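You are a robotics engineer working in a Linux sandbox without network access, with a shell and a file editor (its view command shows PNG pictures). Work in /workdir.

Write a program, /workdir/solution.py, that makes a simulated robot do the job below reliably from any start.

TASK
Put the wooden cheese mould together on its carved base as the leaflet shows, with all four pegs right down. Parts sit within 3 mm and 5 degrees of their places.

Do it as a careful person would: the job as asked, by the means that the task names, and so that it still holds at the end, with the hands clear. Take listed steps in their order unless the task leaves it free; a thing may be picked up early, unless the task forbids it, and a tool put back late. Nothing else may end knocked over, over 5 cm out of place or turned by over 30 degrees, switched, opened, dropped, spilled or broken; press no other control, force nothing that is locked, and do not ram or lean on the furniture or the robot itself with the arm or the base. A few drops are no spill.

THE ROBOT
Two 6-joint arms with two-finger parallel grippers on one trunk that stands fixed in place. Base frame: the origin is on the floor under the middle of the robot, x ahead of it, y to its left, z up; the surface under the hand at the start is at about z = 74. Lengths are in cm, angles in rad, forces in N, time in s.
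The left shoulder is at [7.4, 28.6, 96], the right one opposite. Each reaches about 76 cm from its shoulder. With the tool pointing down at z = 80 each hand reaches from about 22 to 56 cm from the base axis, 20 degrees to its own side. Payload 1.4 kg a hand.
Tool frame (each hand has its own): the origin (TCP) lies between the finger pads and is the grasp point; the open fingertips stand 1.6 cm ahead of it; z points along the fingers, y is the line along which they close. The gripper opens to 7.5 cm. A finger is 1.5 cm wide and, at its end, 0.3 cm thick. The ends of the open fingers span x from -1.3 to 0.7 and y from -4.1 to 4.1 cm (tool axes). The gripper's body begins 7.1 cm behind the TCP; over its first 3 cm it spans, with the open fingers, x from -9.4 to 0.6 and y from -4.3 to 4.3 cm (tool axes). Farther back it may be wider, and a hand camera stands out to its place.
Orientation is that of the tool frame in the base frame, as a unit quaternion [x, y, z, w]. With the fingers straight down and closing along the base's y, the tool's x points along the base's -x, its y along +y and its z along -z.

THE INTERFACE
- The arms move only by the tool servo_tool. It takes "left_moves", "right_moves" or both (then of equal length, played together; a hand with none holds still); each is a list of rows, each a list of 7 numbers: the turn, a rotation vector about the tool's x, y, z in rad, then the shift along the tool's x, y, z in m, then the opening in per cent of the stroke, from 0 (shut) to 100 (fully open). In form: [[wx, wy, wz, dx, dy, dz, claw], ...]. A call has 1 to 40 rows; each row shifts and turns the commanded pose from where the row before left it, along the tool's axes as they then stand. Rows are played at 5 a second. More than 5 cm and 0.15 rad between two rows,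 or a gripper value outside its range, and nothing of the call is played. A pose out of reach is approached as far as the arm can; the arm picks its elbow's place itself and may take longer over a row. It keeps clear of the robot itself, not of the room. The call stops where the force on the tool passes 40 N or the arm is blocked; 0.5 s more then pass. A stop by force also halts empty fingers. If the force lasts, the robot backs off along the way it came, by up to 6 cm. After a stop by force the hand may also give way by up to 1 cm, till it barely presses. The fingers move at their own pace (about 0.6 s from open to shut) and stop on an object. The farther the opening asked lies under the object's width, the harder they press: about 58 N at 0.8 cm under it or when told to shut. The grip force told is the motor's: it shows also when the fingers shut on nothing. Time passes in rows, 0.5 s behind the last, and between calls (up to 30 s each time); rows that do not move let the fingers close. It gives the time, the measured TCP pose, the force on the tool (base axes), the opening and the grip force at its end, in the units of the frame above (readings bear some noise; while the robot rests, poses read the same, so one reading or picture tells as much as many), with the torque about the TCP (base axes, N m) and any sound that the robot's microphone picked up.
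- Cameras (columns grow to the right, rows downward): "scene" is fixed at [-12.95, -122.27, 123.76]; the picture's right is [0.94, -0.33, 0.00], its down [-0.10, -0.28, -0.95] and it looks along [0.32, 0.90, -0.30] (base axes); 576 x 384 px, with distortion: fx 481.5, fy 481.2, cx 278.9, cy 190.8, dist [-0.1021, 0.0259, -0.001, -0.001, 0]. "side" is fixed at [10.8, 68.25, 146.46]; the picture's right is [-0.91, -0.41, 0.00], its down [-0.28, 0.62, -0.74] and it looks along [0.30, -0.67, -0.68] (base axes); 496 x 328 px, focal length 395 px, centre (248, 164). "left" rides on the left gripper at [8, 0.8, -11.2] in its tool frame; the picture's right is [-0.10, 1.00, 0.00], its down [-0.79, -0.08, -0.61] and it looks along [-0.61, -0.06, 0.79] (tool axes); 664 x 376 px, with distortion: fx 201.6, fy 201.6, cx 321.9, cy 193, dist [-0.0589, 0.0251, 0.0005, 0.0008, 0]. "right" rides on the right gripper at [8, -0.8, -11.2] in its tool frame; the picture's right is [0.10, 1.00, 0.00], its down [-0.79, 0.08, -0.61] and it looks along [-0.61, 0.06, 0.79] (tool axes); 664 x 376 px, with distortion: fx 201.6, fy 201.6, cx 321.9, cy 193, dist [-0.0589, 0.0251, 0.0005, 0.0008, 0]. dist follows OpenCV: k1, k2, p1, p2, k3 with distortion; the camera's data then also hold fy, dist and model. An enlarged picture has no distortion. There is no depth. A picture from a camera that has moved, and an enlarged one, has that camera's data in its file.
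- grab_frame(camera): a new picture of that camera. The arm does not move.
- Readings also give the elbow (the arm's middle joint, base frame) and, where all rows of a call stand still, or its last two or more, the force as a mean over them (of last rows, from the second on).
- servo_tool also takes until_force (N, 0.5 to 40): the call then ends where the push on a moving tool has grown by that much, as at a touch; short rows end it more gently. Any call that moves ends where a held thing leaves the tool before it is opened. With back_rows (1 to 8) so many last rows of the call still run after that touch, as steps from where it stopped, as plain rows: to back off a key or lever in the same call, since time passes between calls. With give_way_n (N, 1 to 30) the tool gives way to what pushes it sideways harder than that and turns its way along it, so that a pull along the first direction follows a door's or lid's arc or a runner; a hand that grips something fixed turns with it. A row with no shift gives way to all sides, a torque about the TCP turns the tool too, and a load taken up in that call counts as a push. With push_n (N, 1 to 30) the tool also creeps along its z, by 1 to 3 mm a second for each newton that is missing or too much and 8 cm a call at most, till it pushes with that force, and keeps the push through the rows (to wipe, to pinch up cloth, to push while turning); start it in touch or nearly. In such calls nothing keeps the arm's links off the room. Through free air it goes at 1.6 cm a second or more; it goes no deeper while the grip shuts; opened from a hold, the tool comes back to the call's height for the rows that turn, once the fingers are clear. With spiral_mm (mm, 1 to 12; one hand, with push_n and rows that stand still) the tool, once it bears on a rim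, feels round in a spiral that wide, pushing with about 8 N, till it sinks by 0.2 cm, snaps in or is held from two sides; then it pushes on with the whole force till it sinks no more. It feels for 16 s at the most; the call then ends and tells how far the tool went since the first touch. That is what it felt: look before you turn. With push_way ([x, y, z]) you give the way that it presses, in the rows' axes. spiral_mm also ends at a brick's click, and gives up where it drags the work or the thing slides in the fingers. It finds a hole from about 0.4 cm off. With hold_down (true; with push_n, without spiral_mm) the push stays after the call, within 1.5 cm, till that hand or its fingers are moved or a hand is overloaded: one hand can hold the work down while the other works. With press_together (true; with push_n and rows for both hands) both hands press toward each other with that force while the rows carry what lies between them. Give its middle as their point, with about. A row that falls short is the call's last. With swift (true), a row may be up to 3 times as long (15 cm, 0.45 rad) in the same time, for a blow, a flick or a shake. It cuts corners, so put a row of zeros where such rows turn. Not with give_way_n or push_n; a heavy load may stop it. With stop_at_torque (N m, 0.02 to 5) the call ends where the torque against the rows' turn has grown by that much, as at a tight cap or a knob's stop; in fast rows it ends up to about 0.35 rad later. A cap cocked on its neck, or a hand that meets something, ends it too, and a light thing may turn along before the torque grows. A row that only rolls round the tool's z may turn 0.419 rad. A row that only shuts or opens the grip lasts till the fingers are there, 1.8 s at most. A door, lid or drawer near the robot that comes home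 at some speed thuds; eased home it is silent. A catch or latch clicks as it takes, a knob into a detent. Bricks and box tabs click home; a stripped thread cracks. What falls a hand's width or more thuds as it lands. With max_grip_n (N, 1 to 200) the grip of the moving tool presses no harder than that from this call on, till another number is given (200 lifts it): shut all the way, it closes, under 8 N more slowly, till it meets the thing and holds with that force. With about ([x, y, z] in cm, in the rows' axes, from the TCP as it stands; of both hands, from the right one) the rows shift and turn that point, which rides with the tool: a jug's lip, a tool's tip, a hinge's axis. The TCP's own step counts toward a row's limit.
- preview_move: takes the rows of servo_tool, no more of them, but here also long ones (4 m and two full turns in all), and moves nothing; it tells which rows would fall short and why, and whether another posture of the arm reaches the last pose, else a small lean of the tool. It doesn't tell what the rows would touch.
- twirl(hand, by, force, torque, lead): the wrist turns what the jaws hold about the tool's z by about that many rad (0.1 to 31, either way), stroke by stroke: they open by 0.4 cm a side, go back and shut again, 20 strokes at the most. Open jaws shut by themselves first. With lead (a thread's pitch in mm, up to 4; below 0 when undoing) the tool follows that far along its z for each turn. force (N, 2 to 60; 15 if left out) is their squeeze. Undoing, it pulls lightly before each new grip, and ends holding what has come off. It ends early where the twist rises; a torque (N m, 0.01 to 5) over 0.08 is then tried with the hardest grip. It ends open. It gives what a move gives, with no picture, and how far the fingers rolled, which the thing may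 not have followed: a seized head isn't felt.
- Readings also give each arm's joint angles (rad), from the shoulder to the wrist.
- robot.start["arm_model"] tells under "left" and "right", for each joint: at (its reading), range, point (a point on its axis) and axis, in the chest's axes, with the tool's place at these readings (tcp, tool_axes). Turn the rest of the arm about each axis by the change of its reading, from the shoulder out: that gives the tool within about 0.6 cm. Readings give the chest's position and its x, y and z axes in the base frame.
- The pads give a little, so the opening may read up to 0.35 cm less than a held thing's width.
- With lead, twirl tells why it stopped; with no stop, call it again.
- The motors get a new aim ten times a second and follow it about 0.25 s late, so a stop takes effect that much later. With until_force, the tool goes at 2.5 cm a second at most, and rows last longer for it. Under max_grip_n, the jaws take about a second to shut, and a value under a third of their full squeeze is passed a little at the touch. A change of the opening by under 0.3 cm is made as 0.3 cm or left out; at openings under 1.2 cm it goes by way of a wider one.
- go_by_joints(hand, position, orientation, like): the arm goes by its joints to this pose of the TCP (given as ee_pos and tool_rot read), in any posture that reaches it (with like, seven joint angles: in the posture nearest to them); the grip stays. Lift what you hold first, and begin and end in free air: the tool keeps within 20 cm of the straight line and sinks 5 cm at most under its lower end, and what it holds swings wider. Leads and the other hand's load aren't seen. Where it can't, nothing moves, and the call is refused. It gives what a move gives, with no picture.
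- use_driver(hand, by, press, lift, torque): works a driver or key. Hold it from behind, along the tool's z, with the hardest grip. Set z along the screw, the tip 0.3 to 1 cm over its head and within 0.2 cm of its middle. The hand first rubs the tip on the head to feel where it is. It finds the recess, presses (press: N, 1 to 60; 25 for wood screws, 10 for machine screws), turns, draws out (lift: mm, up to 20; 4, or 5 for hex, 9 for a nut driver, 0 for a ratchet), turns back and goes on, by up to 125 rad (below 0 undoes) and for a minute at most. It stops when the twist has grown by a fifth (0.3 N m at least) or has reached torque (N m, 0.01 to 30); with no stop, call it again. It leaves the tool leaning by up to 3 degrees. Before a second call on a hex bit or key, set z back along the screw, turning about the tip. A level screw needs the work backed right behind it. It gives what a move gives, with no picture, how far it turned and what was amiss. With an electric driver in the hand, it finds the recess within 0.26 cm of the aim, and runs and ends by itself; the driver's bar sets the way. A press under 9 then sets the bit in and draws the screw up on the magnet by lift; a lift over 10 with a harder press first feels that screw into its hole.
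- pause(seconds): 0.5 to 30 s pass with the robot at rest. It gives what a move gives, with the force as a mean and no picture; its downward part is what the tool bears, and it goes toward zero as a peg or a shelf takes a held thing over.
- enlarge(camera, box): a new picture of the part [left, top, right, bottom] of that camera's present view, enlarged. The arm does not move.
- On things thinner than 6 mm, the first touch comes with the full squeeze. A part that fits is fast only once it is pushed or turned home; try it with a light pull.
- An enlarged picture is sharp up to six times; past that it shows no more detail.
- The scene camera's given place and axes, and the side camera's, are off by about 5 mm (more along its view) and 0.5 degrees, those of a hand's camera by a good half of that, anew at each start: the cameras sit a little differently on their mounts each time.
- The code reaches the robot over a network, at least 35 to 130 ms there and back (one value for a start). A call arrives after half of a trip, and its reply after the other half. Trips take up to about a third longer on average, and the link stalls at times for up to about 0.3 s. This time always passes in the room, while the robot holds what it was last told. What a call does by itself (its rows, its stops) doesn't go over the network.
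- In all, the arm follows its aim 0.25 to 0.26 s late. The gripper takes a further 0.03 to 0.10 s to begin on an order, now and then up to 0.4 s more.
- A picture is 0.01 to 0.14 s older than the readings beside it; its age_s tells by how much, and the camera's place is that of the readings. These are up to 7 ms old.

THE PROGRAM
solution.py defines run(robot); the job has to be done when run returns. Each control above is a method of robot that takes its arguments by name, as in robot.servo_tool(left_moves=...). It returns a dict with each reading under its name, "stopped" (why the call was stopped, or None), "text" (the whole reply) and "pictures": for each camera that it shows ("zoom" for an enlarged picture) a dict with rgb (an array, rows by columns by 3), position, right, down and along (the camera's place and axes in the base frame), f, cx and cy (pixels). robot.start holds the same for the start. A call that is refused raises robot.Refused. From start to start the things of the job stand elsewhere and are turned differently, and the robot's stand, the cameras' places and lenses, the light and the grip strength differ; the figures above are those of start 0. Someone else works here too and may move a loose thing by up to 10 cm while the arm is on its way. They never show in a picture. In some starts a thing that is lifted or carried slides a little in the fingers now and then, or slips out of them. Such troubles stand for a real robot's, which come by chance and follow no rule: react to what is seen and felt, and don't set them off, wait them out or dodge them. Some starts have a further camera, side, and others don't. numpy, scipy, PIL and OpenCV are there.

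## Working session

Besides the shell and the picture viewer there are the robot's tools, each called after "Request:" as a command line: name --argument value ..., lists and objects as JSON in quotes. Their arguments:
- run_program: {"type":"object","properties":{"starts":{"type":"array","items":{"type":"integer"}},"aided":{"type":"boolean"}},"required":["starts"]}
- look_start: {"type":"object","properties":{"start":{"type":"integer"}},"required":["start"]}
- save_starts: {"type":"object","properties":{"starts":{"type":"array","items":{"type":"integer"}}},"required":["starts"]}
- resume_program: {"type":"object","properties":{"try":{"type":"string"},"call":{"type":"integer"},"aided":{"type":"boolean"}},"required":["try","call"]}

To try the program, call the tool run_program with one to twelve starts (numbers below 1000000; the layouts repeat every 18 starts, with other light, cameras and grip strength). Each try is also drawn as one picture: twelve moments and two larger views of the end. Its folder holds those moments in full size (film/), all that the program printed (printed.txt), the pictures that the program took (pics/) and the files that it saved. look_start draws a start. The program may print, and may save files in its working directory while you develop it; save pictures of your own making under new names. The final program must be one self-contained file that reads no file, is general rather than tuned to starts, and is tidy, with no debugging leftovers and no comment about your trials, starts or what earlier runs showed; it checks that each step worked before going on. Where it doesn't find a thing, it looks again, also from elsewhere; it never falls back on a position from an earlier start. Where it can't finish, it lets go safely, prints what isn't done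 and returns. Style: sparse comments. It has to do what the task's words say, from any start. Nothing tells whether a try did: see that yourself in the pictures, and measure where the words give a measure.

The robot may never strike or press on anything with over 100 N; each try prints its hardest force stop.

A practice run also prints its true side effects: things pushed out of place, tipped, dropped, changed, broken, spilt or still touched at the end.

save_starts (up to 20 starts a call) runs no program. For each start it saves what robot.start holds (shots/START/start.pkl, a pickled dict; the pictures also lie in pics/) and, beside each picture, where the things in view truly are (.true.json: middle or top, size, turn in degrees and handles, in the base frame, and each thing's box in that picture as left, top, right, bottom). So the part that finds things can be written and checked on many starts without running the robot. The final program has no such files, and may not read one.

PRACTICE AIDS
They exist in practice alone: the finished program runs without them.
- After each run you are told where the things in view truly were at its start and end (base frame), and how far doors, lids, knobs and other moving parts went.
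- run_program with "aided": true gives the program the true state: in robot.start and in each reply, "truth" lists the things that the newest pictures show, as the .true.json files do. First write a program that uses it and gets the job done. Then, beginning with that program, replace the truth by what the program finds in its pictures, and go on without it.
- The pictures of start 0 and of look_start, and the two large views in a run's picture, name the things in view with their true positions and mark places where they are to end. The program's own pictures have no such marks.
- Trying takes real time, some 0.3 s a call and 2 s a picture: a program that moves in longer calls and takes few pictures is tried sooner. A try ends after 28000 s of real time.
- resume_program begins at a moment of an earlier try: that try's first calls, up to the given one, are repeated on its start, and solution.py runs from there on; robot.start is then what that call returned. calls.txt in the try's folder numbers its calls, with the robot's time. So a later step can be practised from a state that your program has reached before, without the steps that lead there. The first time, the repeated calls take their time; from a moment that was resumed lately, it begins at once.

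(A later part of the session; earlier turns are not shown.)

View /tmp/m.png

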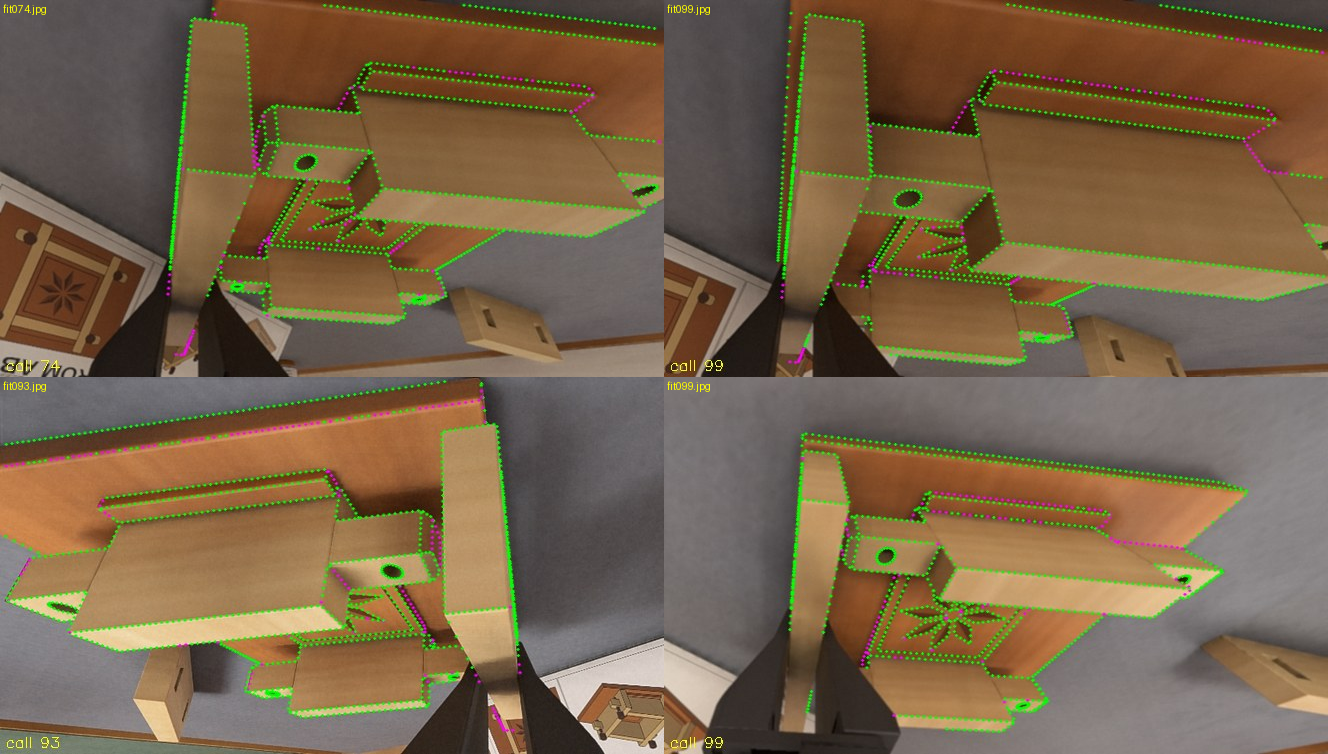

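```bash
cd /workdir && wc -l src/*.py exp/*.py && cat src/a_base.py src/b_shapes.py
```

```text
  112 src/a_base.py
  149 src/b_shapes.py
  250 src/c_fit.py
  188 src/d_arm.py
  124 src/e_world.py
  134 src/g_plan.py
  261 src/h_job.py
   49 exp/common.py
  116 exp/devlog.py
   24 exp/e1.py
    6 exp/e10.py
   17 exp/e11.py
   14 exp/e12.py
   32 exp/e13.py
   14 exp/e14.py
   16 exp/e15.py
   27 exp/e16.py
   13 exp/e17.py
   17 exp/e2.py
   18 exp/e3.py
   35 exp/e4.py
   13 exp/e5.py
   31 exp/e6.py
   22 exp/e7.py
   19 exp/e8.py
   13 exp/e9.py
 1714 total
import contextlib
import functools
import itertools

import cv2
import numpy as np
from scipy.spatial import ConvexHull
from scipy.spatial.transform import Rotation as Rot

UP = np.array([0.0, 0.0, 1.0])
DEG = np.pi / 180


def pose(R=None, p=(0, 0, 0)):
    T = np.eye(4)
    if R is not None:
        T[:3, :3] = R
    T[:3, 3] = p
    return T


def inv(T):
    return pose(T[:3, :3].T, -T[:3, :3].T @ T[:3, 3])


def rotm(v):
    return cv2.Rodrigues(np.asarray(v, float))[0]


def rotv(R):
    return Rot.from_matrix(R[:3, :3]).as_rotvec()


def shift(x=0.0, y=0.0, z=0.0):
    return pose(None, (x, y, z))


def turn(x=0.0, y=0.0, z=0.0):
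    return pose(rotm((x, y, z)))


def flat(x, y, z, yaw):
    return pose(rotm((0, 0, yaw)), (x, y, z))


def yaw_of(T):
    return np.arctan2(T[1, 0], T[0, 0])


def apply(T, pts):
    return np.asarray(pts, float) @ T[:3, :3].T + T[:3, 3]


def wrap(a, period=2 * np.pi):
    return (a + period / 2) % period - period / 2


def between(A, B, t):
    return pose(A[:3, :3] @ rotm(rotv(inv(A) @ B) * t), A[:3, 3] + t * (B[:3, 3] - A[:3, 3]))


def offset(A, B):
    """Shift and turn from A to B, in world axes."""
    return np.r_[B[:3, 3] - A[:3, 3], rotv(B[:3, :3] @ A[:3, :3].T)]


def moved(T, d):
    return pose(rotm(d[3:]) @ T[:3, :3], T[:3, 3] + d[:3])


DOWN = turn(y=np.pi)

LOW = np.array([-2.58, -1.53, 0.035, -1.535, -1.535, -2.059])
HIGH = -LOW
HIGH[1:3] = 2.05, 3.05
UPPER, FORE, FORE_BEND = 26.4, np.hypot(24.5, 6.0), np.arctan2(6.0, 24.5)


def joints(side, T):
    """Azimuth, shoulder, elbow, wrist pitch, yaw and roll for tool poses; and the spare reach in cm."""
    x, z = T[..., :3, 0], T[..., :3, 2]
    w = T[..., :3, 3] - 16.63 * z - 4.4 * x - (6.0, 30.0 * side, 96.0)
    az = np.arctan2(w[..., 1], w[..., 0])
    out = np.stack([np.cos(az), np.sin(az), 0 * az], -1)
    lean = np.arctan2((z * out).sum(-1), -z[..., 2])
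    q5 = np.arcsin(np.clip(z[..., 1] * out[..., 0] - z[..., 0] * out[..., 1], -1, 1))
    fwd = np.cos(lean)[..., None] * out + np.sin(lean)[..., None] * UP
    q6 = np.arctan2((x * np.cross(z, fwd)).sum(-1), -(x * fwd).sum(-1))
    r = np.hypot(w[..., 0], w[..., 1]) - 2.0 - 7.4 * np.sin(lean)
    h = w[..., 2] + 7.4 * np.cos(lean)
    d = np.hypot(r, h)
    bend = np.arccos(np.clip((d * d - UPPER ** 2 - FORE ** 2) / (2 * UPPER * FORE), -1, 0.98))
    q2 = np.arctan2(r, h) - np.arctan2(FORE * np.sin(bend), UPPER + FORE * np.cos(bend))
    q3 = bend + FORE_BEND
    return np.stack([az, q2, q3, np.pi - lean - q2 - q3, q5, q6], -1), UPPER + FORE - d


def tool_pose(side, q):
    T = flat(6.0, 30.0 * side, 96.0, q[0]) @ shift(2.0) @ turn(y=q[1]) @ shift(z=UPPER) @ turn(y=q[2] - np.pi / 2)
    T = T @ shift(24.5, 0, 6.0) @ turn(y=q[3] - np.pi / 2) @ shift(z=-7.4) @ turn(x=q[4]) @ turn(z=q[5])
    return T @ shift(-4.4, 0, -16.63) @ DOWN


def jacobian(side, q, point=(0, 0, 0)):
    at = tool_pose(side, q) @ shift(*point)
    return np.array([offset(at, tool_pose(side, q + d) @ shift(*point)) for d in np.eye(6) * 1e-3]).T * 1e3


def leeway(side, T):
    """How far tool poses lie inside the arm's reach, in about cm; below 0 they are out of it."""
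    q, spare = joints(side, T)
    return np.minimum(spare, 20 * np.minimum(q - LOW, HIGH - q).min(-1))


# ---------------------------------------------------------------- shapes (cm)

TABLE_Z = 74.0
DECK, BASE_H = 1.4, 2.0
WALL_H, THICK = 6.0, 1.6
SEAT = 5.82
HOLE_X, TENON_TOP = 7.2, 4.1
PEG_LEN, PEG_SHAFT = 7.0, 5.2
BLOCK_HOLES = (-6, -2, 2, 6)

GREY, PALE, ORANGE, BROWN, BLACK = range(5)
TINT = np.array([[0.0, 0.0], [0.16, 0.42], [0.5, 0.6], [0.5, 0.28], [0.03, 0.03]])


class Solid:
    """A convex piece: its planes, and its edges with the two planes that meet in each."""

    def __init__(self, pts):
        self.pts = np.asarray(pts, float)
        hull = ConvexHull(self.pts)
        _, first, face = np.unique(hull.equations.round(4) + 0.0, axis=0, return_index=True, return_inverse=True)
        face = face.ravel()
        self.planes = hull.equations[first]
        self.edges = np.array([[*np.delete(tri, k), face[i], face[j]]
                               for i, tri in enumerate(hull.simplices)
                               for k, j in enumerate(hull.neighbors[i]) if j > i and face[i] != face[j]])


class Shape:
    """Convex pieces, and marks on them: segments (from, to) that are dark to their left, or thin dark lines."""

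    def __init__(self, colour, pieces, marks=(), lines=()):
        self.colour = colour
        self.solids = [Solid(p) for p in pieces]
        self.marks = np.array(marks, float).reshape(-1, 2, 3)
        self.lines = np.array(lines, float).reshape(-1, 2, 3)
        self.pts = np.vstack([s.pts for s in self.solids])


def box(xs, ys, zs):
    return np.array([[x, y, z] for x in xs for y in ys for z in zs], float)


def ring(r, z, x=0.0, n=20):
    a = np.arange(n) * 2 * np.pi / n
    return np.c_[x + r * np.cos(a), r * np.sin(a), np.full(n, z)]


def loop(pts):
    return list(zip(pts, np.roll(pts, -1, axis=0)))


def base_shape():
    z = (DECK, BASE_H)
    pieces = [box((-11.5, 11.5), (-9, 9), (0, DECK)), box((-4.92, 4.92), (-4.92, 4.92), z)]
    pieces += [box((-4.92, 4.92), (s * 6.72, s * 7.42), z) for s in (-1, 1)]
    petal = np.array([[0.34, 0, 0], [1.98, -0.6, 0], [3.95, 0, 0], [1.98, 0.6, 0]]) + BASE_H * UP
    star = [e for k in range(8) for e in loop(apply(turn(z=k * np.pi / 4), petal))]
    frame = loop(np.array([[1, 1, 0], [-1, 1, 0], [-1, -1, 0], [1, -1, 0]]) * 4.27 + BASE_H * UP)
    return Shape(ORANGE, pieces, star, frame)


def tenon_shape():
    pieces, holes = [box((-5, 5), (-0.8, 0.8), (0, WALL_H))], []
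    for s in (-1, 1):
        pieces.append(np.vstack([box((s * 5, s * 8.6), (-0.8, 0.8), (1.9, TENON_TOP)), box((s * 9,), (-0.58, 0.58), (2.12, 3.88))]))
        holes += loop(ring(0.41, TENON_TOP, s * HOLE_X))
    return Shape(PALE, pieces, holes)


def slotted_shape():
    y, z = (-0.8, 0.8), (1.75, 4.25)
    pieces = [box((-8.6, 8.6), y, (0, z[0])), box((-8.6, 8.6), y, (z[1], WALL_H)), box((-4.92, 4.92), y, z)]
    return Shape(PALE, pieces + [box((s * 6.72, s * 8.6), y, z) for s in (-1, 1)])


def peg_shape():
    head = [ring(0.84, PEG_SHAFT)] + [ring(0.62 + 0.22 * np.cos(a), PEG_LEN - 0.22 + 0.22 * np.sin(a)) for a in np.arange(5) * np.pi / 8]
    return Shape(BROWN, [np.vstack([ring(0.2, 0), ring(0.35, 0.55), ring(0.35, PEG_SHAFT)]), np.vstack(head)])


def block_shape():
    return Shape(PALE, [box((-8, 8), (-1.8, 1.8), (0, 3.2))], [e for x in BLOCK_HOLES for e in loop(ring(0.41, 3.2, x))])


# A finger in the tool frame: height behind the TCP, back edge, thickness.
FINGER = np.array([[-1.42, -0.44, 0.24], [-0.8, -1.06, 0.36], [0.8, -2.3, 0.61], [1.6, -2.81, 0.81], [3.2, -5.0, 1.46],
                   [4.7, -9.5, 1.95], [6.4, -9.5, 2.2]])


def finger_shape(side):
    cuts = [box((0.62, back), (0, side * thick), (-h,)) for h, back, thick in FINGER]
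    return Shape(BLACK, [np.vstack(pair) for pair in zip(cuts, cuts[1:])])


BASE, TENON, SLOTTED, PEG, BLOCK = base_shape(), tenon_shape(), slotted_shape(), peg_shape(), block_shape()
FINGERS = {s: finger_shape(s) for s in (-1, 1)}
PALM = Shape(BLACK, [box((-9.5, 0.8), (-4.4, 4.4), (-9.2, -6.2)), box((-7.4, -1.4), (-3, 3), (-20, -9.2))])
STAND = Shape(BLACK, [box((-20, 16.4), (-41.5, 41.5), (79, 86))])
COLUMN = Shape(BLACK, [box((-6.3, 6.3), (-6.3, 6.3), (86, 106))])
NAMES = {BASE: 'base', TENON: 'tenon wall', SLOTTED: 'slotted wall', PEG: 'peg', BLOCK: 'peg block'}


class Thing:
    """A thing on the table or, with `on` and `seat` (a pose in that one's frame), on another thing."""

    def __init__(self, shape, T, on=None, seat=None):
        self.shape, self.name, self.T, self.on, self.seat = shape, NAMES.get(shape), T, on, seat
        self.share = 0.0

    @property
    def pts(self):
        return apply(self.T, self.shape.pts)

    @property
    def stray(self):
        """Shift and turn from its seat."""
        T = inv(self.on.T @ self.seat) @ self.T
        return np.r_[T[:3, 3], rotv(T)]


def around(pts, margin):
    return (pts[:, None] + box((-margin, margin), (-margin, margin), (-margin / 2, margin / 2))).reshape(-1, 3)


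def gripper_points(gap):
    h = np.array([-1.42, -0.4, 0.8, 2, 3.2, 4.7, 6.4])
    back, thick = np.interp(h, FINGER[:, 0], FINGER[:, 1]), np.interp(h, FINGER[:, 0], FINGER[:, 2])
    fingers = [np.c_[0.62 + (back - 0.62) * u, s * (gap / 2 + thick), -h] for u in (0, 0.5, 1) for s in (-1, 1)]
    return np.vstack(fingers + [box((-9.5, -4.4, 0.8), (-4.4, 0, 4.4), (-6.2,)), box((7.3, 10), (-2, 0, 2), (-10.6, -12.5))])


def distance(pts, things):
    """The least distance from each set of points to the things' bounding boxes."""
    least = np.full(pts.shape[:-2], 99.0)
    for t in things:
        local = apply(inv(t.T), pts)
        d = np.maximum(t.shape.pts.min(0) - local, local - t.shape.pts.max(0))
        least = np.minimum(least, (np.linalg.norm(np.maximum(d, 0), axis=-1) + np.minimum(d.max(-1), 0)).min(-1))
    return least


def clearance(tools, gap, things):
    return distance(gripper_points(gap) @ tools[..., :3, :3].swapaxes(-1, -2) + tools[..., None, :3, 3], things)


ROBOT = [Thing(STAND, np.eye(4)), Thing(COLUMN, shift(6, 30)), Thing(COLUMN, shift(6, -30))]
```

```bash
cd /workdir && cat src/c_fit.py
```

```text
# ---------------------------------------------------------------- fitting shapes to pictures

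class View:
    """An undistorted picture with its camera."""

    def __init__(self, pic):
        R = np.array([pic['right'], pic['down'], pic['along']], float).T
        u, _, vt = np.linalg.svd(R)
        self.C = pose(u @ vt, pic['position'])
        self.f, self.c = float(pic['f']), np.array([pic['cx'], pic['cy']], float)
        rgb = np.ascontiguousarray(pic['rgb'][..., :3])
        self.size = np.array(rgb.shape[1::-1])
        self.K = np.array([[self.f, 0, self.c[0]], [0, pic.get('fy', self.f), self.c[1]], [0, 0, 1]])
        self.dist = np.array(pic.get('dist', np.zeros(5)), float)
        if self.dist.any():
            ideal = np.array([[self.f, 0, self.c[0]], [0, self.f, self.c[1]], [0, 0, 1]])
            maps = cv2.initUndistortRectifyMap(self.K, self.dist, None, ideal, tuple(map(int, self.size)), cv2.CV_32FC1)
            rgb = cv2.remap(rgb, *maps, cv2.INTER_LINEAR, borderMode=cv2.BORDER_REPLICATE)
        self.rgb = rgb
        self.soft = cv2.GaussianBlur(rgb.astype(np.float32), (0, 0), 0.8)

    def project(self, X):
        return X[..., :2] / np.maximum(X[..., 2:], 0.5) * self.f + self.c

    def rays(self, uv):
        return np.concatenate([(uv - self.c) / self.f, np.ones(uv.shape[:-1] + (1,))], axis=-1)

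    def inside(self, uv, margin=0):
        return ((uv > margin) & (uv < self.size - 1 - margin)).all(axis=-1)


def sample(image, uv):
    return cv2.remap(image, uv.astype(np.float32), None, cv2.INTER_LINEAR, borderMode=cv2.BORDER_REPLICATE)


class Item:
    """A shape in a fit. Its pose is in the world, or in the camera if it rides along.
    slack (shift, turn; in its own axes, about pivot) is how far the fit may move it."""

    def __init__(self, shape, T, slack=0.0, rides=False, used=True, pivot=(0, 0, 0)):
        self.shape, self.T, self.rides, self.used = shape, T.copy(), rides, used
        self.slack = np.maximum(np.ones(6) * slack, 1e-4)
        self.pivot = shift(*pivot)
        self.seen = self.found = 0

    @property
    def share(self):
        return self.found / max(self.seen, 1)


def seen_from(C, items):
    return [item.T if item.rides else inv(C) @ item.T for item in items]


def tint(rgb):
    v = np.log(rgb + 6.0)
    return np.stack([v[..., 0] - v[..., 1], v[..., 1] - v[..., 2]], axis=-1)


def cast(rays, items, poses, grow=0.0):
    """Depth, item number and face normal of what each ray from the camera meets first."""
    depth, who, normal = np.full(len(rays), 1e3), np.full(len(rays), -1), np.zeros((len(rays), 3))
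    unit = rays / np.linalg.norm(rays, axis=1, keepdims=True)
    for k, (item, T) in enumerate(zip(items, poses)):
        for solid in item.shape.solids:
            pts = apply(T, solid.pts)
            mid = pts.mean(0)
            reach = np.linalg.norm(pts - mid, axis=1).max() + 2 * grow
            near = np.flatnonzero(mid @ mid - np.maximum(unit @ mid, 0) ** 2 < reach ** 2)
            if not len(near):
                continue
            n = solid.planes[:, :3] @ T[:3, :3].T
            slope = rays[near] @ n.T
            slope[np.abs(slope) < 1e-9] = 1e-9
            t = (n @ T[:3, 3] - solid.planes[:, 3] + grow) / slope
            entries = np.where(slope < 0, t, -1e9)
            enter, leave = entries.max(1), np.where(slope > 0, t, 1e9).min(1)
            hit = (enter < leave) & (enter > 0.5) & (enter < depth[near])
            i = near[hit]
            depth[i], who[i], normal[i] = enter[hit], k, n[entries.argmax(1)[hit]]
    return depth, who, normal


EDGE, MARK, LINE = range(3)


def segments(shape, eye):
    """The shape's segments that can show from eye (in its frame), and their kinds."""
    segs, kinds = [], []
    for solid in shape.solids:
        front = solid.planes[:, :3] @ eye + solid.planes[:, 3] > 0
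        a, b = solid.edges[:, 2], solid.edges[:, 3]
        sharp = (solid.planes[a, :3] * solid.planes[b, :3]).sum(1) < 0.88
        segs.append(solid.pts[solid.edges[(front[a] != front[b]) | (front[a] & sharp), :2]])
        kinds += [EDGE] * len(segs[-1])
    for flat_segs, kind in ((shape.marks, MARK), (shape.lines, LINE)):
        segs.append(flat_segs[flat_segs[:, 0, 2] < eye[2] - 1])
        kinds += [kind] * len(segs[-1])
    return np.vstack(segs), np.array(kinds)


def outline(view, items, poses, pitch=6.0):
    """Points along the visible edges: place in their item, item, pixel, normal, kind, step in tint, weight."""
    parts = []
    for k, (item, T) in enumerate(zip(items, poses)):
        if not item.used:
            continue
        segs, kinds = segments(item.shape, inv(T)[:3, 3])
        ends = apply(T, segs)
        span = np.diff(view.project(ends), axis=1)[:, 0]
        length = np.linalg.norm(span, axis=1)
        count = np.where((ends[..., 2].min(1) > 1) & (length > 0.5), np.minimum(np.ceil(length / pitch), 150), 0).astype(int)
        i = np.repeat(np.arange(len(segs)), count)
        t = (np.arange(len(i)) - np.repeat(np.cumsum(count) - count, count) + 0.5) / count[i]
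        X = segs[i, 0] + t[:, None] * (segs[i, 1] - segs[i, 0])
        n = span[i, ::-1] * (1, -1) / length[i, None]
        parts.append((X, np.full(len(i), k), apply(T, X), n, kinds[i], np.minimum(length[i] / count[i] / pitch, 1)))
    X, own, Xc, n, kind, weight = map(np.concatenate, zip(*parts))
    uv = view.project(Xc)
    keep = view.inside(uv, 4)
    X, own, Xc, n, kind, weight, uv = (v[keep] for v in (X, own, Xc, n, kind, weight, uv))
    rays = view.rays(np.vstack([uv, uv - 1.5 * n, uv + 1.5 * n]))
    depth, who, normal = (v.reshape(3, len(uv), *v.shape[1:]) for v in cast(rays, items, poses))
    colour = np.array([item.shape.colour for item in items] + [GREY])[who]
    gap = ((rays.reshape(3, -1, 3)[2] * depth[2, :, None] - rays.reshape(3, -1, 3)[1] * depth[1, :, None]) * normal[1]).sum(1)
    smooth = ((normal[1] * normal[2]).sum(1) > 0.88) & (np.abs(gap) < 0.2) & (colour[1] == colour[2])
    keep = (depth[0] > Xc[:, 2] - 0.12) & ((who[1] == own) | (who[2] == own)) & ((kind != EDGE) | ~smooth)
    gripper = [k for k, item in enumerate(items) if item.shape.colour == BLACK]
    if gripper:
        hidden = cast(rays[:len(uv)], [items[k] for k in gripper], [poses[k] for k in gripper], 0.15)[0] < Xc[:, 2]
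        keep &= ~hidden | np.isin(own, gripper)
    step = TINT[colour[2]] - TINT[colour[1]]
    dark = (colour[2] >= BROWN).astype(int) - (colour[1] >= BROWN)
    return tuple(v[keep] for v in (X, own, uv, n, kind, step, dark, weight))


def suits(rise, change, kind, step, dark):
    """How well (0 to 1) steps in brightness and tint suit each point of an outline."""
    size = np.linalg.norm(step, axis=1)[:, None]
    match = (change[..., 0] * step[:, :1] + change[..., 1] * step[:, 1:]) / np.maximum(size, 0.1) ** 2
    suit = np.where(size > 0.1, np.clip((match - 0.12) / 0.35, 0, 1), np.clip(5 * np.abs(rise) - 0.1, 0, 0.5))
    suit = np.maximum(suit, np.clip((-rise * dark[:, None] - 0.05) / 0.3, 0, 0.8))
    return np.where((kind == MARK)[:, None], np.clip((-rise - 0.03) / 0.12, 0, 1), suit)


def scan(view, items, poses, chosen, moves, reach):
    """How well the chosen items' edges lie within reach (pixels) of the picture's after each move (camera frame)."""
    X, own, _, n, kind, step, dark, weight = outline(view, items, poses, 9.0)
    keep = np.isin(own, chosen) & (kind != LINE)
    if keep.sum() < 6:
        return np.zeros(len(moves))
    X, own, n, kind, step, dark, weight = (v[keep] for v in (X, own, n, kind, step, dark, weight))
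    Xc = np.einsum('nij,nj->ni', np.array(poses)[own], np.c_[X, np.ones(len(X))])
    uv = view.project((Xc @ moves[:, :3].reshape(-1, 4).T).reshape(len(X), -1, 3).astype(np.float32))
    shade = cv2.GaussianBlur(np.dstack([np.log(view.soft.mean(2) + 12), tint(view.soft)]), (0, 0), reach / 2.5)
    change = sample(shade, uv + reach * n[:, None]) - sample(shade, uv - reach * n[:, None])
    suit = np.where(view.inside(uv), suits(0.7 * change[..., 0], 0.6 * change[..., 1:], kind, step, dark), 0.3)
    return weight @ suit / weight.sum()


def grid(*ranges):
    """Small moves (shift, turn) on a grid; each range is (axis, extent, step)."""
    axes = [np.zeros(1)] * 6
    for axis, extent, step in ranges:
        axes[axis] = np.arange(-(n := round(extent / step)), n + 1) * step
    v = np.stack(np.meshgrid(*axes), -1).reshape(-1, 6)
    moves = np.tile(np.eye(4), (len(v), 1, 1))
    moves[:, :3, :3], moves[:, :3, 3] = Rot.from_rotvec(v[:, 3:]).as_matrix(), v[:, :3]
    return moves


def edge_candidates(view, uv, n, kind, step, dark, window):
    """Offsets along each normal at which the picture has an edge, and how well each suits (0 to 1)."""
    s = np.arange(-window - 4, window + 5)
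    line = uv[:, None] + s[None, :, None] * n[:, None]
    along = n[:, None, ::-1] * (1, -1)
    rgb = sum(sample(view.soft, line + k * along) for k in (-1.5, 0, 1.5)) / 3
    lum = np.log(rgb.mean(2) + 12)
    slope = np.linalg.norm(rgb[:, 4:-2] - rgb[:, 2:-4], axis=2)
    trough = (lum[:, :-6] + lum[:, 6:]) / 2 - lum[:, 3:-3]
    peaks = np.where((kind == LINE)[:, None], trough, slope)
    a, b, c = peaks[:, :-2], peaks[:, 1:-1], peaks[:, 2:]
    offset = s[4:-4] + np.clip(0.5 * (a - c) / np.minimum(a - 2 * b + c, -1e-6), -0.5, 0.5)
    hue = tint(rgb)
    suit = suits(lum[:, 6:-2] - lum[:, 2:-6], hue[:, 7:-1] - hue[:, 1:-7], kind, step, dark)
    thin = np.minimum(lum[:, 1:-7], lum[:, 7:-1]) - lum[:, 4:-4]
    suit = np.where((kind == LINE)[:, None], np.clip((thin - 0.02) / 0.08, 0, 1), suit)
    strongest = cv2.dilate(b.astype(np.float32), np.ones((1, 7), np.uint8))
    suit = suit * ((b > a) & (b >= c)) * (b / np.maximum(strongest, 1e-6)) ** 2 * view.inside(line[:, 4:-4], 1)
    best = np.argsort(-suit, axis=1)[:, :6]
    return np.take_along_axis(offset, best, 1), np.take_along_axis(suit, best, 1)


def twist(v):
    return pose(rotm(v[3:]), v[:3])


def fit(view, C, items, slack, pivot, windows=(24, 12, 6, 4)):
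    """Moves the camera C (by about slack, in the axes of the pose pivot) and the items till their edges
    lie on the picture's. Gives the camera's pose."""
    sigma = np.concatenate([np.maximum(np.ones(6) * slack, 1e-4)] + [item.slack for item in items])
    x = np.zeros(len(sigma))
    rides = np.array([item.rides for item in items])
    eye = inv(C) @ pivot

    def frames():
        world = eye @ twist(x[:6])
        own = [(np.eye(4) if item.rides else world @ inv(pivot)) @ item.T @ item.pivot @ twist(x[6 * k + 6:6 * k + 12])
               for k, item in enumerate(items)]
        return world, own, [F @ inv(item.pivot) for F, item in zip(own, items)]

    own, weight, good = np.zeros(0, int), np.zeros(0), np.zeros(0)
    for window in windows:
        X, own, uv, n, kind, step, dark, weight = outline(view, items, frames()[2])
        good = np.zeros(len(X))
        if len(X) < 8:
            break
        offset, suit = edge_candidates(view, uv, n, kind, step, dark, window)
        goal = (uv * n).sum(1)[:, None] + offset
        for width in np.geomspace(window / 2.5, max(window / 8, 0.8), 6):
            world, pivots, poses = frames()
            P = np.array(poses)[own]
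            Xc = np.einsum('nij,nj->ni', P[:, :3, :3], X) + P[:, :3, 3]
            miss = goal - (view.project(Xc) * n).sum(1)[:, None]
            w = suit * np.exp(-0.5 * (miss / width) ** 2)
            total = w.sum(1)
            r = (w * miss).sum(1) / (total + 1e-9)
            w = weight * total / (total + 0.15) * np.maximum(suit.max(1), 0.2) / (2.0 * width) ** 2
            grad = np.c_[n, -(n * Xc[:, :2]).sum(1) / Xc[:, 2]] * view.f / Xc[:, 2:]
            J = np.zeros((len(X), len(x)))
            for k, (F, rows) in enumerate([(world, ~rides[own])] + [(F, own == k) for k, F in enumerate(pivots)]):
                lever = np.cross(Xc[rows] - F[:3, 3], grad[rows])
                J[rows, 6 * k:6 * k + 6] = np.c_[grad[rows] @ F[:3, :3], lever @ F[:3, :3]]
            H = (J.T * w) @ J + np.diag(sigma ** -2.0)
            x += np.linalg.solve(H, J.T @ (w * r) - x / sigma ** 2)
            good = (suit * (np.abs(miss) < 1.6)).max(1) > 0.15
        weight = weight * np.where((kind == EDGE) & ~step.any(1), 0.3, 1)
    for k, item in enumerate(items):
        item.T = item.T @ item.pivot @ twist(x[6 * k + 6:6 * k + 12]) @ inv(item.pivot)
        item.seen, item.found = weight[own == k].sum(), (weight * good)[own == k].sum()
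    return pivot @ inv(eye @ twist(x[:6]))


def gripper_items(mount, gap, used=False):
    """The gripper as its own camera sees it; mount is the camera's pose in the tool."""
    T = inv(mount)
    return [Item(FINGERS[s], T @ shift(y=s * gap / 2), rides=True, used=used) for s in (-1, 1)] + [
        Item(PALM, T, rides=True, used=False)]
```

```bash
cd /workdir && cat src/d_arm.py src/e_world.py
```

```text
# ---------------------------------------------------------------- one arm

class Trouble(Exception):
    """A step did not go as it should."""


class Dropped(Trouble):
    pass


# Per joint: how far the command must lead before it moves, and how much a small step scatters.
FRICTION = np.array([0.7, 1.8, 1.15, 0.8, 0.8, 0.85]) * DEG
SCATTER = np.array([0.12, 0.25, 0.3, 0.1, 0.07, 0.3]) * DEG
STIFFNESS = np.array([80, 80, 80, 10, 10, 10]) * 100.0
MOVING = np.array([[k >> j & 1 for j in range(6)] for k in range(1, 64)], float)


class Arm:
    """Poses given to it are true ones; `error` (in axes that swing with the arm) leads there from the readings."""

    def __init__(self, robot, name):
        self.robot, self.name, self.side = robot, name, 1 if name == 'left' else -1
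        self.take(robot.start)
        self.command = self.read
        self.lens = View(robot.start['pictures'][name])
        self.mount = inv(self.read) @ self.lens.C
        self.camera_as_read = self.mount.copy()
        self.error = np.zeros(6)
        self.claw = 100.0
        self.stick = FRICTION * [[1, 1.1, 1, 0.9, 0.9, 0.9], [1, 0.9, 1, 0.9, 1, 1]]
        self.held = self.grip = None

    def take(self, reply):
        signs = (-self.side, 1, 1, 1, self.side, self.side)
        self.q = (np.delete(reply[self.name + '_joint angles'], 2) - (0, 0, 0, 0, np.pi / 2, 0)) * signs
        self.blend(pose(Rot.from_quat(reply[self.name + '_tool_rot']).as_matrix(), reply[self.name + '_ee_pos']))
        self.gap = reply[self.name + '_finger_gap']

    def blend(self, T, point=(0, 0, 0)):
        """Refines the joint angles by a reading of the tool's pose, which is best at the given point."""
        weight = np.repeat((0.07, 0.5), 3)
        J = jacobian(self.side, self.q, point) * weight[:, None]
        miss = offset(tool_pose(self.side, self.q) @ shift(*point), T @ shift(*point)) * weight
        self.q = self.q + np.linalg.solve(J.T @ J + np.eye(6), J.T @ miss)
        self.read = tool_pose(self.side, self.q)

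    def swing(self, T):
        return np.kron(np.eye(2), rotm((0, 0, np.arctan2(T[1, 3] - 30 * self.side, T[0, 3] - 6))))

    @property
    def T(self):
        return moved(self.read, self.swing(self.read) @ self.error)

    def correct(self, T):
        self.error = self.swing(self.read).T @ offset(self.read, T)

    def angles(self, T):
        """The joint readings at which the tool truly is at T."""
        return joints(self.side, moved(T, -self.swing(T) @ self.error))[0]

    def play(self, qs, **options):
        rows, poses, last = [], [], self.command
        for q in qs:
            goal = tool_pose(self.side, np.clip(q, LOW + (0, 0, FORE_BEND, 0, 0, 0), HIGH))
            if goal[0, 3] < 32:
                tries = goal + np.arange(0, 12, 0.1)[:, None, None] * (shift(1) - np.eye(4))
                goal = tries[np.argmax(clearance(tries, max(self.gap, 0.075 * self.claw), ROBOT) > 0.25)]
            d = offset(last, goal)
            n = int(max(np.linalg.norm(d[:3]) / 4.8, np.linalg.norm(d[3:]) / 0.145)) + 1
            for T in [between(last, goal, k / n) for k in range(1, n + 1)]:
                step = inv(last) @ T
                rows.append([*map(float, rotv(step)), *map(float, step[:3, 3] / 100), float(self.claw)])
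                poses.append(last := T)
        for i in range(0, len(rows), 40):
            reply = self.robot.servo_tool(**{self.name + '_moves': rows[i:i + 40]}, **options)
            self.take(reply)
            self.command = self.read if reply['stopped'] else poses[i:i + 40][-1]
            if self.held and self.gap < (0.3 if self.held.shape is BASE else 0.9):
                raise Dropped(f'a {self.held.name} slipped out of the {self.name} hand')
            if reply['stopped']:
                raise Trouble(reply['stopped'])
            if 'out of reach' in reply['text']:
                self.rejoin()
                raise Trouble(f'the {self.name} arm fell short')

    def rejoin(self):
        """Sets the command to where the arm stands, after rows that were cut short."""
        self.command = self.read
        with contextlib.suppress(self.robot.Refused):
            self.take(self.robot.go_by_joints(hand=self.name, position=self.read[:3, 3].tolist(),
                                              orientation=Rot.from_matrix(self.read[:3, :3]).as_quat().tolist()))

    def follow(self, qs, load=0.0):
        """Plays joint angles, each ahead by the friction that holds its joint back."""
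        qs = np.array(qs)
        lead, leads = np.zeros(6), []
        for step in np.diff(qs, axis=0, prepend=[self.q]):
            lead = np.clip(lead + 2.5 * step, -0.75 * self.stick[0], 0.75 * self.stick[1])
            leads.append(lead)
        qs = qs + load
        self.play([*(qs + leads), *[qs[-1] + lead] * 2, qs[-1]])

    def stretch(self, A, B, pace, swing=False):
        """Poses from A to B, eased in and out: on a straight line, or by the joints."""
        qa, qb = joints(self.side, np.array([A, B]))[0]
        size = max(np.linalg.norm(B[:3, 3] - A[:3, 3]) / pace, np.abs(qb - qa).max() / 0.11 if swing else 0,
                   np.linalg.norm(rotv(inv(A) @ B)) / 0.11)
        t = np.arange(1, (n := int(1.25 * size) + 1) + 1) / n
        t = 0.5 * t + 0.25 * (1 - np.cos(np.pi * t))
        return [tool_pose(self.side, qa + s * (qb - qa)) if swing else between(A, B, s) for s in t]

    def slide(self, *goals, pace=1.5, force=np.zeros(3)):
        """Moves on straight lines, allowing for a force that the held thing's foot has to exert."""
        poses = [self.T, *goals]
        load = force @ jacobian(self.side, self.q, self.grip[:3, 3])[:3] / STIFFNESS if self.held else 0.0
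        self.follow([self.angles(T) for A, B in zip(poses, poses[1:]) for T in self.stretch(A, B, pace)], load)

    def settle(self, goal, point=(0, 0, 0), tol=(0.15, 0.15, 0.2, 0.02, 0.02, 0.02), axes=np.eye(4), above=0.0, tries=8,
               free=True):
        """Nudges the joints over their friction till the tool's `point` is within tol (along axes) of goal's,
        or that far above it on the arc along which the shoulder alone lowers it."""
        tol = np.asarray(tol, float)
        for left in range(tries, -1, -1):
            J = jacobian(self.side, self.q, point)
            miss = offset(self.T @ shift(*point), goal @ shift(*point))
            scale = np.kron(np.eye(2), axes[:3, :3].T) / tol[:, None]
            if above:
                scale = scale @ (np.eye(6) - np.outer(J[:, 1] / J[2, 1] - np.eye(6)[2], np.eye(6)[2]))
                miss += above * J[:, 1] / J[2, 1]
            miss, J = scale @ miss, scale @ J
            if np.abs(miss).max() < 1 or not left:
                return np.abs(miss).max() < 1
            A = J * MOVING[:, None]
            dq = np.linalg.solve(A.swapaxes(1, 2) @ A + np.diag(0.002 / SCATTER ** 2), (miss @ A)[..., None])[..., 0]
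            cost = ((dq @ J.T - miss) ** 2).sum(1) + 0.3 * ((A * (SCATTER + 0.25 * np.abs(dq))[:, None]) ** 2).sum((1, 2))
            self.nudge(dq[np.argmin(cost + 0.1 * MOVING.sum(1))], free)

    def nudge(self, dq, learn):
        q, way, moving = self.q, (dq > 0).astype(int), np.abs(dq) > 0.02 * DEG
        stick = self.stick[way, range(6)]
        if np.abs(dq).max() < 0.5 * DEG:
            self.play([q + moving * (1.5 * np.sign(dq) * stick + 1.6 * dq), q + dq])
        else:
            self.play([q + moving * (np.sign(dq) * stick + 0.8 * dq)] * 3 + [q + 0.8 * dq])
        got = (self.q - q) * np.sign(dq)
        lack = np.where(got < np.minimum(0.05 * DEG, 0.4 * np.abs(dq)), 0.1 * FRICTION, 0.5 * (np.abs(dq) - got))
        stick = stick + learn * moving * np.clip(lack, -0.15 * FRICTION, 0.15 * FRICTION)
        self.stick[way, range(6)] = np.clip(stick, 0.4 * FRICTION, 1.8 * FRICTION)

    def sink(self, depth):
        """Lowers the hand by the shoulder alone; friction holds the other joints where they are."""
        q, way = self.q, np.eye(6)[1]
        dq = -depth / jacobian(self.side, q)[2, 1]
        lead = np.sign(dq) * self.stick[int(dq > 0), 1]
        self.play([q + way * (lead + s * dq) for s in (0, 0.3, 0.6, 0.9, 0.9)] + [q + way * dq])

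    def press(self, goal, force, point):
        """Eases the command to where the tool, held at goal, bears with this force (world axes) at its point."""
        q = self.angles(goal)
        J = jacobian(self.side, q, point)
        way = np.linalg.solve(J, np.r_[force / np.linalg.norm(force), 0, 0, 0])
        end = q + force @ J[:3] / STIFFNESS + np.clip(way, -0.6 * self.stick[0], 0.6 * self.stick[1])
        start = joints(self.side, self.command)[0]
        self.play([start + s * (end - start) for s in (0.25, 0.5, 0.75, 1, 1)])

    def relax(self):
        start = joints(self.side, self.command)[0]
        self.play([start + s * (self.q - start) for s in (0.4, 0.8, 1)])

    def set_claw(self, width, **options):
        self.claw = float(np.clip(width / 7.5 * 100, 0, 100))
        self.play([self.q] * 4, **options)

    def picture(self, pts=None):
        """A picture from the hand's camera; enlarged round pts (world) if given."""
        if pts is None:
            view = View(self.robot.grab_frame(camera=self.name)['pictures'][self.name])
        else:
            X = apply(inv(self.T @ self.mount), pts)
            X[:, 2] = np.maximum(X[:, 2], np.maximum(0.5 * np.hypot(X[:, 0], X[:, 1]), 1))
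            uv = cv2.projectPoints(X, np.zeros(3), np.zeros(3), self.lens.K, self.lens.dist)[0][:, 0]
            lo, hi = np.clip(uv.min(0), 0, self.lens.size - 60), np.clip(uv.max(0), 60, self.lens.size)
            frame = [int(v) for v in (*lo, *np.maximum(hi, lo + 40))]
            view = View(self.robot.enlarge(camera=self.name, box=frame)['pictures']['zoom'])
        self.blend(view.C @ inv(self.camera_as_read), self.camera_as_read[:3, 3])
        return view


# ---------------------------------------------------------------- keeping track of things

# Shifts and turns in a thing's own axes: its play in a seat, how much of a measured offset it keeps, its play in the hand.
PLAY = {TENON: (0.4, 0.08, 0.08, 0.015, 0.008, 0.012), SLOTTED: (0.1, 0.4, 0.08, 0.02, 0.008, 0.03),
        PEG: (0.06, 0.06, 0.4, 0.02, 0.02, 0)}
KEEPS = {TENON: (1, 0.5, 0.3, 0.3, 0.3, 0.5), SLOTTED: (0.5, 1, 0.3, 0.3, 0.3, 1), PEG: (0.5, 0.5, 1, 0.5, 0.5, 0)}
IN_HAND = (0.2, 0.1, 0.2, 0.008, 0.04, 0.012)

STRAYS = {TENON: grid((0, 2.5, 0.1), (2, 0.6, 0.3)), SLOTTED: grid((1, 2.5, 0.1), (5, 0.1, 0.025)), PEG: grid((2, 3.5, 0.15))}
SLIPS = grid((0, 1.2, 0.2), (2, 0.8, 0.2), (4, 0.25, 0.025))


class Bench:
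    def __init__(self, robot):
        self.robot = robot
        self.arms = [Arm(robot, 'left'), Arm(robot, 'right')]
        self.things = []

    def all(self, shape, on=...):
        return [t for t in self.things if t.shape is shape and on in (..., t.on)]

    def scene(self, arm, C, anchor):
        """Items for a fit, those of self.things first, and their poses in the camera."""
        items = []
        for t in self.things:
            if t is arm.held:
                items.append(Item(t.shape, inv(arm.mount) @ arm.grip, IN_HAND, rides=True, pivot=inv(arm.grip)[:3, 3]))
            elif t.on is anchor:
                items.append(Item(t.shape, anchor.T @ t.seat @ twist(t.stray * KEEPS[t.shape]), PLAY[t.shape]))
            else:
                items.append(Item(t.shape, t.T, used=t is anchor))
        return items + gripper_items(arm.mount, arm.gap) + [Item(STAND, np.eye(4), used=False)]

    def guesses(self, arm, view, anchor, doubt):
        """Camera poses from which the anchor would look as in the picture, likeliest first."""
        C = arm.T @ arm.mount
        items = self.scene(arm, C, anchor)
        step = 0.1 + 0.1 * doubt
        moves = grid((0, doubt, step), (1, doubt, step), (2, 0.3 * doubt, 0.6), (5, 0.05 * doubt, step / 9))
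        middle = shift(*anchor.pts.mean(0))
        reach = np.clip(0.9 * step * view.f / np.linalg.norm(C[:3, 3] - middle[:3, 3]), 2.5, 10)
        chosen = [k for k, item in enumerate(items) if item.used and not item.rides]
        score = scan(view, items, seen_from(C, items), chosen, inv(C) @ middle @ moves @ inv(middle) @ C, reach)
        score -= 0.02 * (moves[:, :2, 3] ** 2).sum(1) / doubt ** 2
        for _ in range(3):
            best = moves[score.argmax()]
            yield middle @ inv(best) @ inv(middle) @ C
            score[np.linalg.norm(moves[:, :2, 3] - best[:2, 3], axis=1) < 0.6] -= 1

    def match(self, arm, view, C, anchor, doubt):
        """Fits the anchor, what sits on it and what the hand holds; gives the share of edges found, camera and items."""
        items = self.scene(arm, C, anchor)
        slack = (0.5, 0.5, 0.1 + 0.3 * doubt, *[0.005 + 0.01 * doubt] * 2, 0.03)
        windows = (max(10, int(view.f / 45)), 6, 4)
        C = fit(view, C, items, slack, shift(*(C @ inv(arm.mount))[:3, 3]), windows)
        poses, jumped = seen_from(C, items), False
        for k, (t, item) in enumerate(zip(self.things, items)):
            if item.used and t is not anchor and item.share < 0.9:
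                moves = item.pivot @ (SLIPS if item.rides else STRAYS[t.shape]) @ inv(item.pivot)
                score = scan(view, items, poses, [k], poses[k] @ moves @ inv(poses[k]), max(3, view.f / 150))
                if score.max() > score[len(score) // 2] + 0.03:
                    item.T, jumped = item.T @ moves[score.argmax()], True
        if jumped:
            C = fit(view, C, items, slack, shift(*(C @ inv(arm.mount))[:3, 3]), windows)
        fixed = [item for item in items if item.used and not item.rides]
        return sum(item.found for item in fixed) / (sum(item.seen for item in fixed) + 5), C, items

    def look(self, arm, anchor, doubt=0.6, region=None):
        """Measures the anchor, what sits on it and what the hand holds; tells whether the anchor was found.
        A difference along the table moves the things; one in height or tilt is the arm's."""
        held = arm.held
        family = [t for t in self.things if t is not held and anchor in (t, t.on)]
        region = np.vstack([t.pts for t in family]) if region is None else region
        if held:
            region = np.vstack([region, apply(arm.T @ arm.grip, held.shape.pts)])
        view = arm.picture(around(region, 0.8 + 0.8 * doubt))
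        fits = []
        for C in self.guesses(arm, view, anchor, doubt):
            fits.append(self.match(arm, view, C, anchor, doubt))
            if fits[-1][0] > 0.85:
                break
        share, C, items = max(fits, key=lambda f: f[0])
        if share < 0.6:
            return False
        tool = C @ inv(arm.mount)
        along = flat(*arm.T[:2, 3], 0, -offset(arm.T, tool)[5]) @ shift(*-tool[:2, 3])
        arm.correct(along @ tool)
        for t, item in zip(self.things, items):
            if item.used:
                t.share = item.share * (item.seen > 6)
                if t is held:
                    arm.grip = arm.mount @ item.T if t.share > 0.6 else arm.grip
                    t.T = arm.T @ arm.grip
                else:
                    t.T = along @ (item.T if t.share > 0.6 else t.T)
        return True

    def calibrate(self, arm):
        """Finds where the fingers truly are in their camera's view."""
        view = arm.picture(apply(arm.T, box((-4, 1.5), (-5.2, 5.2), (-2, 2.5))))
        fingers = [Item(FINGERS[s], shift(y=s * arm.gap / 2), (0, 0.05, 0, 0, 0, 0)) for s in (-1, 1)]
        mount = fit(view, arm.mount, fingers, (0.3, 0.3, 0.3, 0.003, 0.003, 0.003), arm.mount, (24, 12, 6, 4))
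        if min(f.share for f in fingers) > 0.4:
            arm.mount = mount

    def travel(self, arm, goal):
        """Up, over and down to the goal, above everything on the table."""
        body = np.vstack([gripper_points(arm.gap)] + ([apply(arm.grip, arm.held.shape.pts)] if arm.held else []))
        floor = max([81.5] + [t.pts[:, 2].max() for t in self.things if t is not arm.held]) + 2.8

        def raised(T):
            pts = apply(T, body)
            return shift(z=max(0, (np.interp(pts[:, 0], (18, 22), (max(floor, 88), floor)) - pts[:, 2]).max())) @ T

        A, B = raised(arm.T), raised(goal)
        path = arm.stretch(arm.T, A, 2) + [raised(T) for T in arm.stretch(A, B, 4, True)] + arm.stretch(B, goal, 2)
        arm.follow([arm.angles(T) for T in path])

    def park(self, arm):
        goal = flat(24, 44 * arm.side, 97, 0.6 * arm.side) @ DOWN
        if np.linalg.norm(arm.T[:3, 3] - goal[:3, 3]) > 4:
            self.travel(arm, goal)
```

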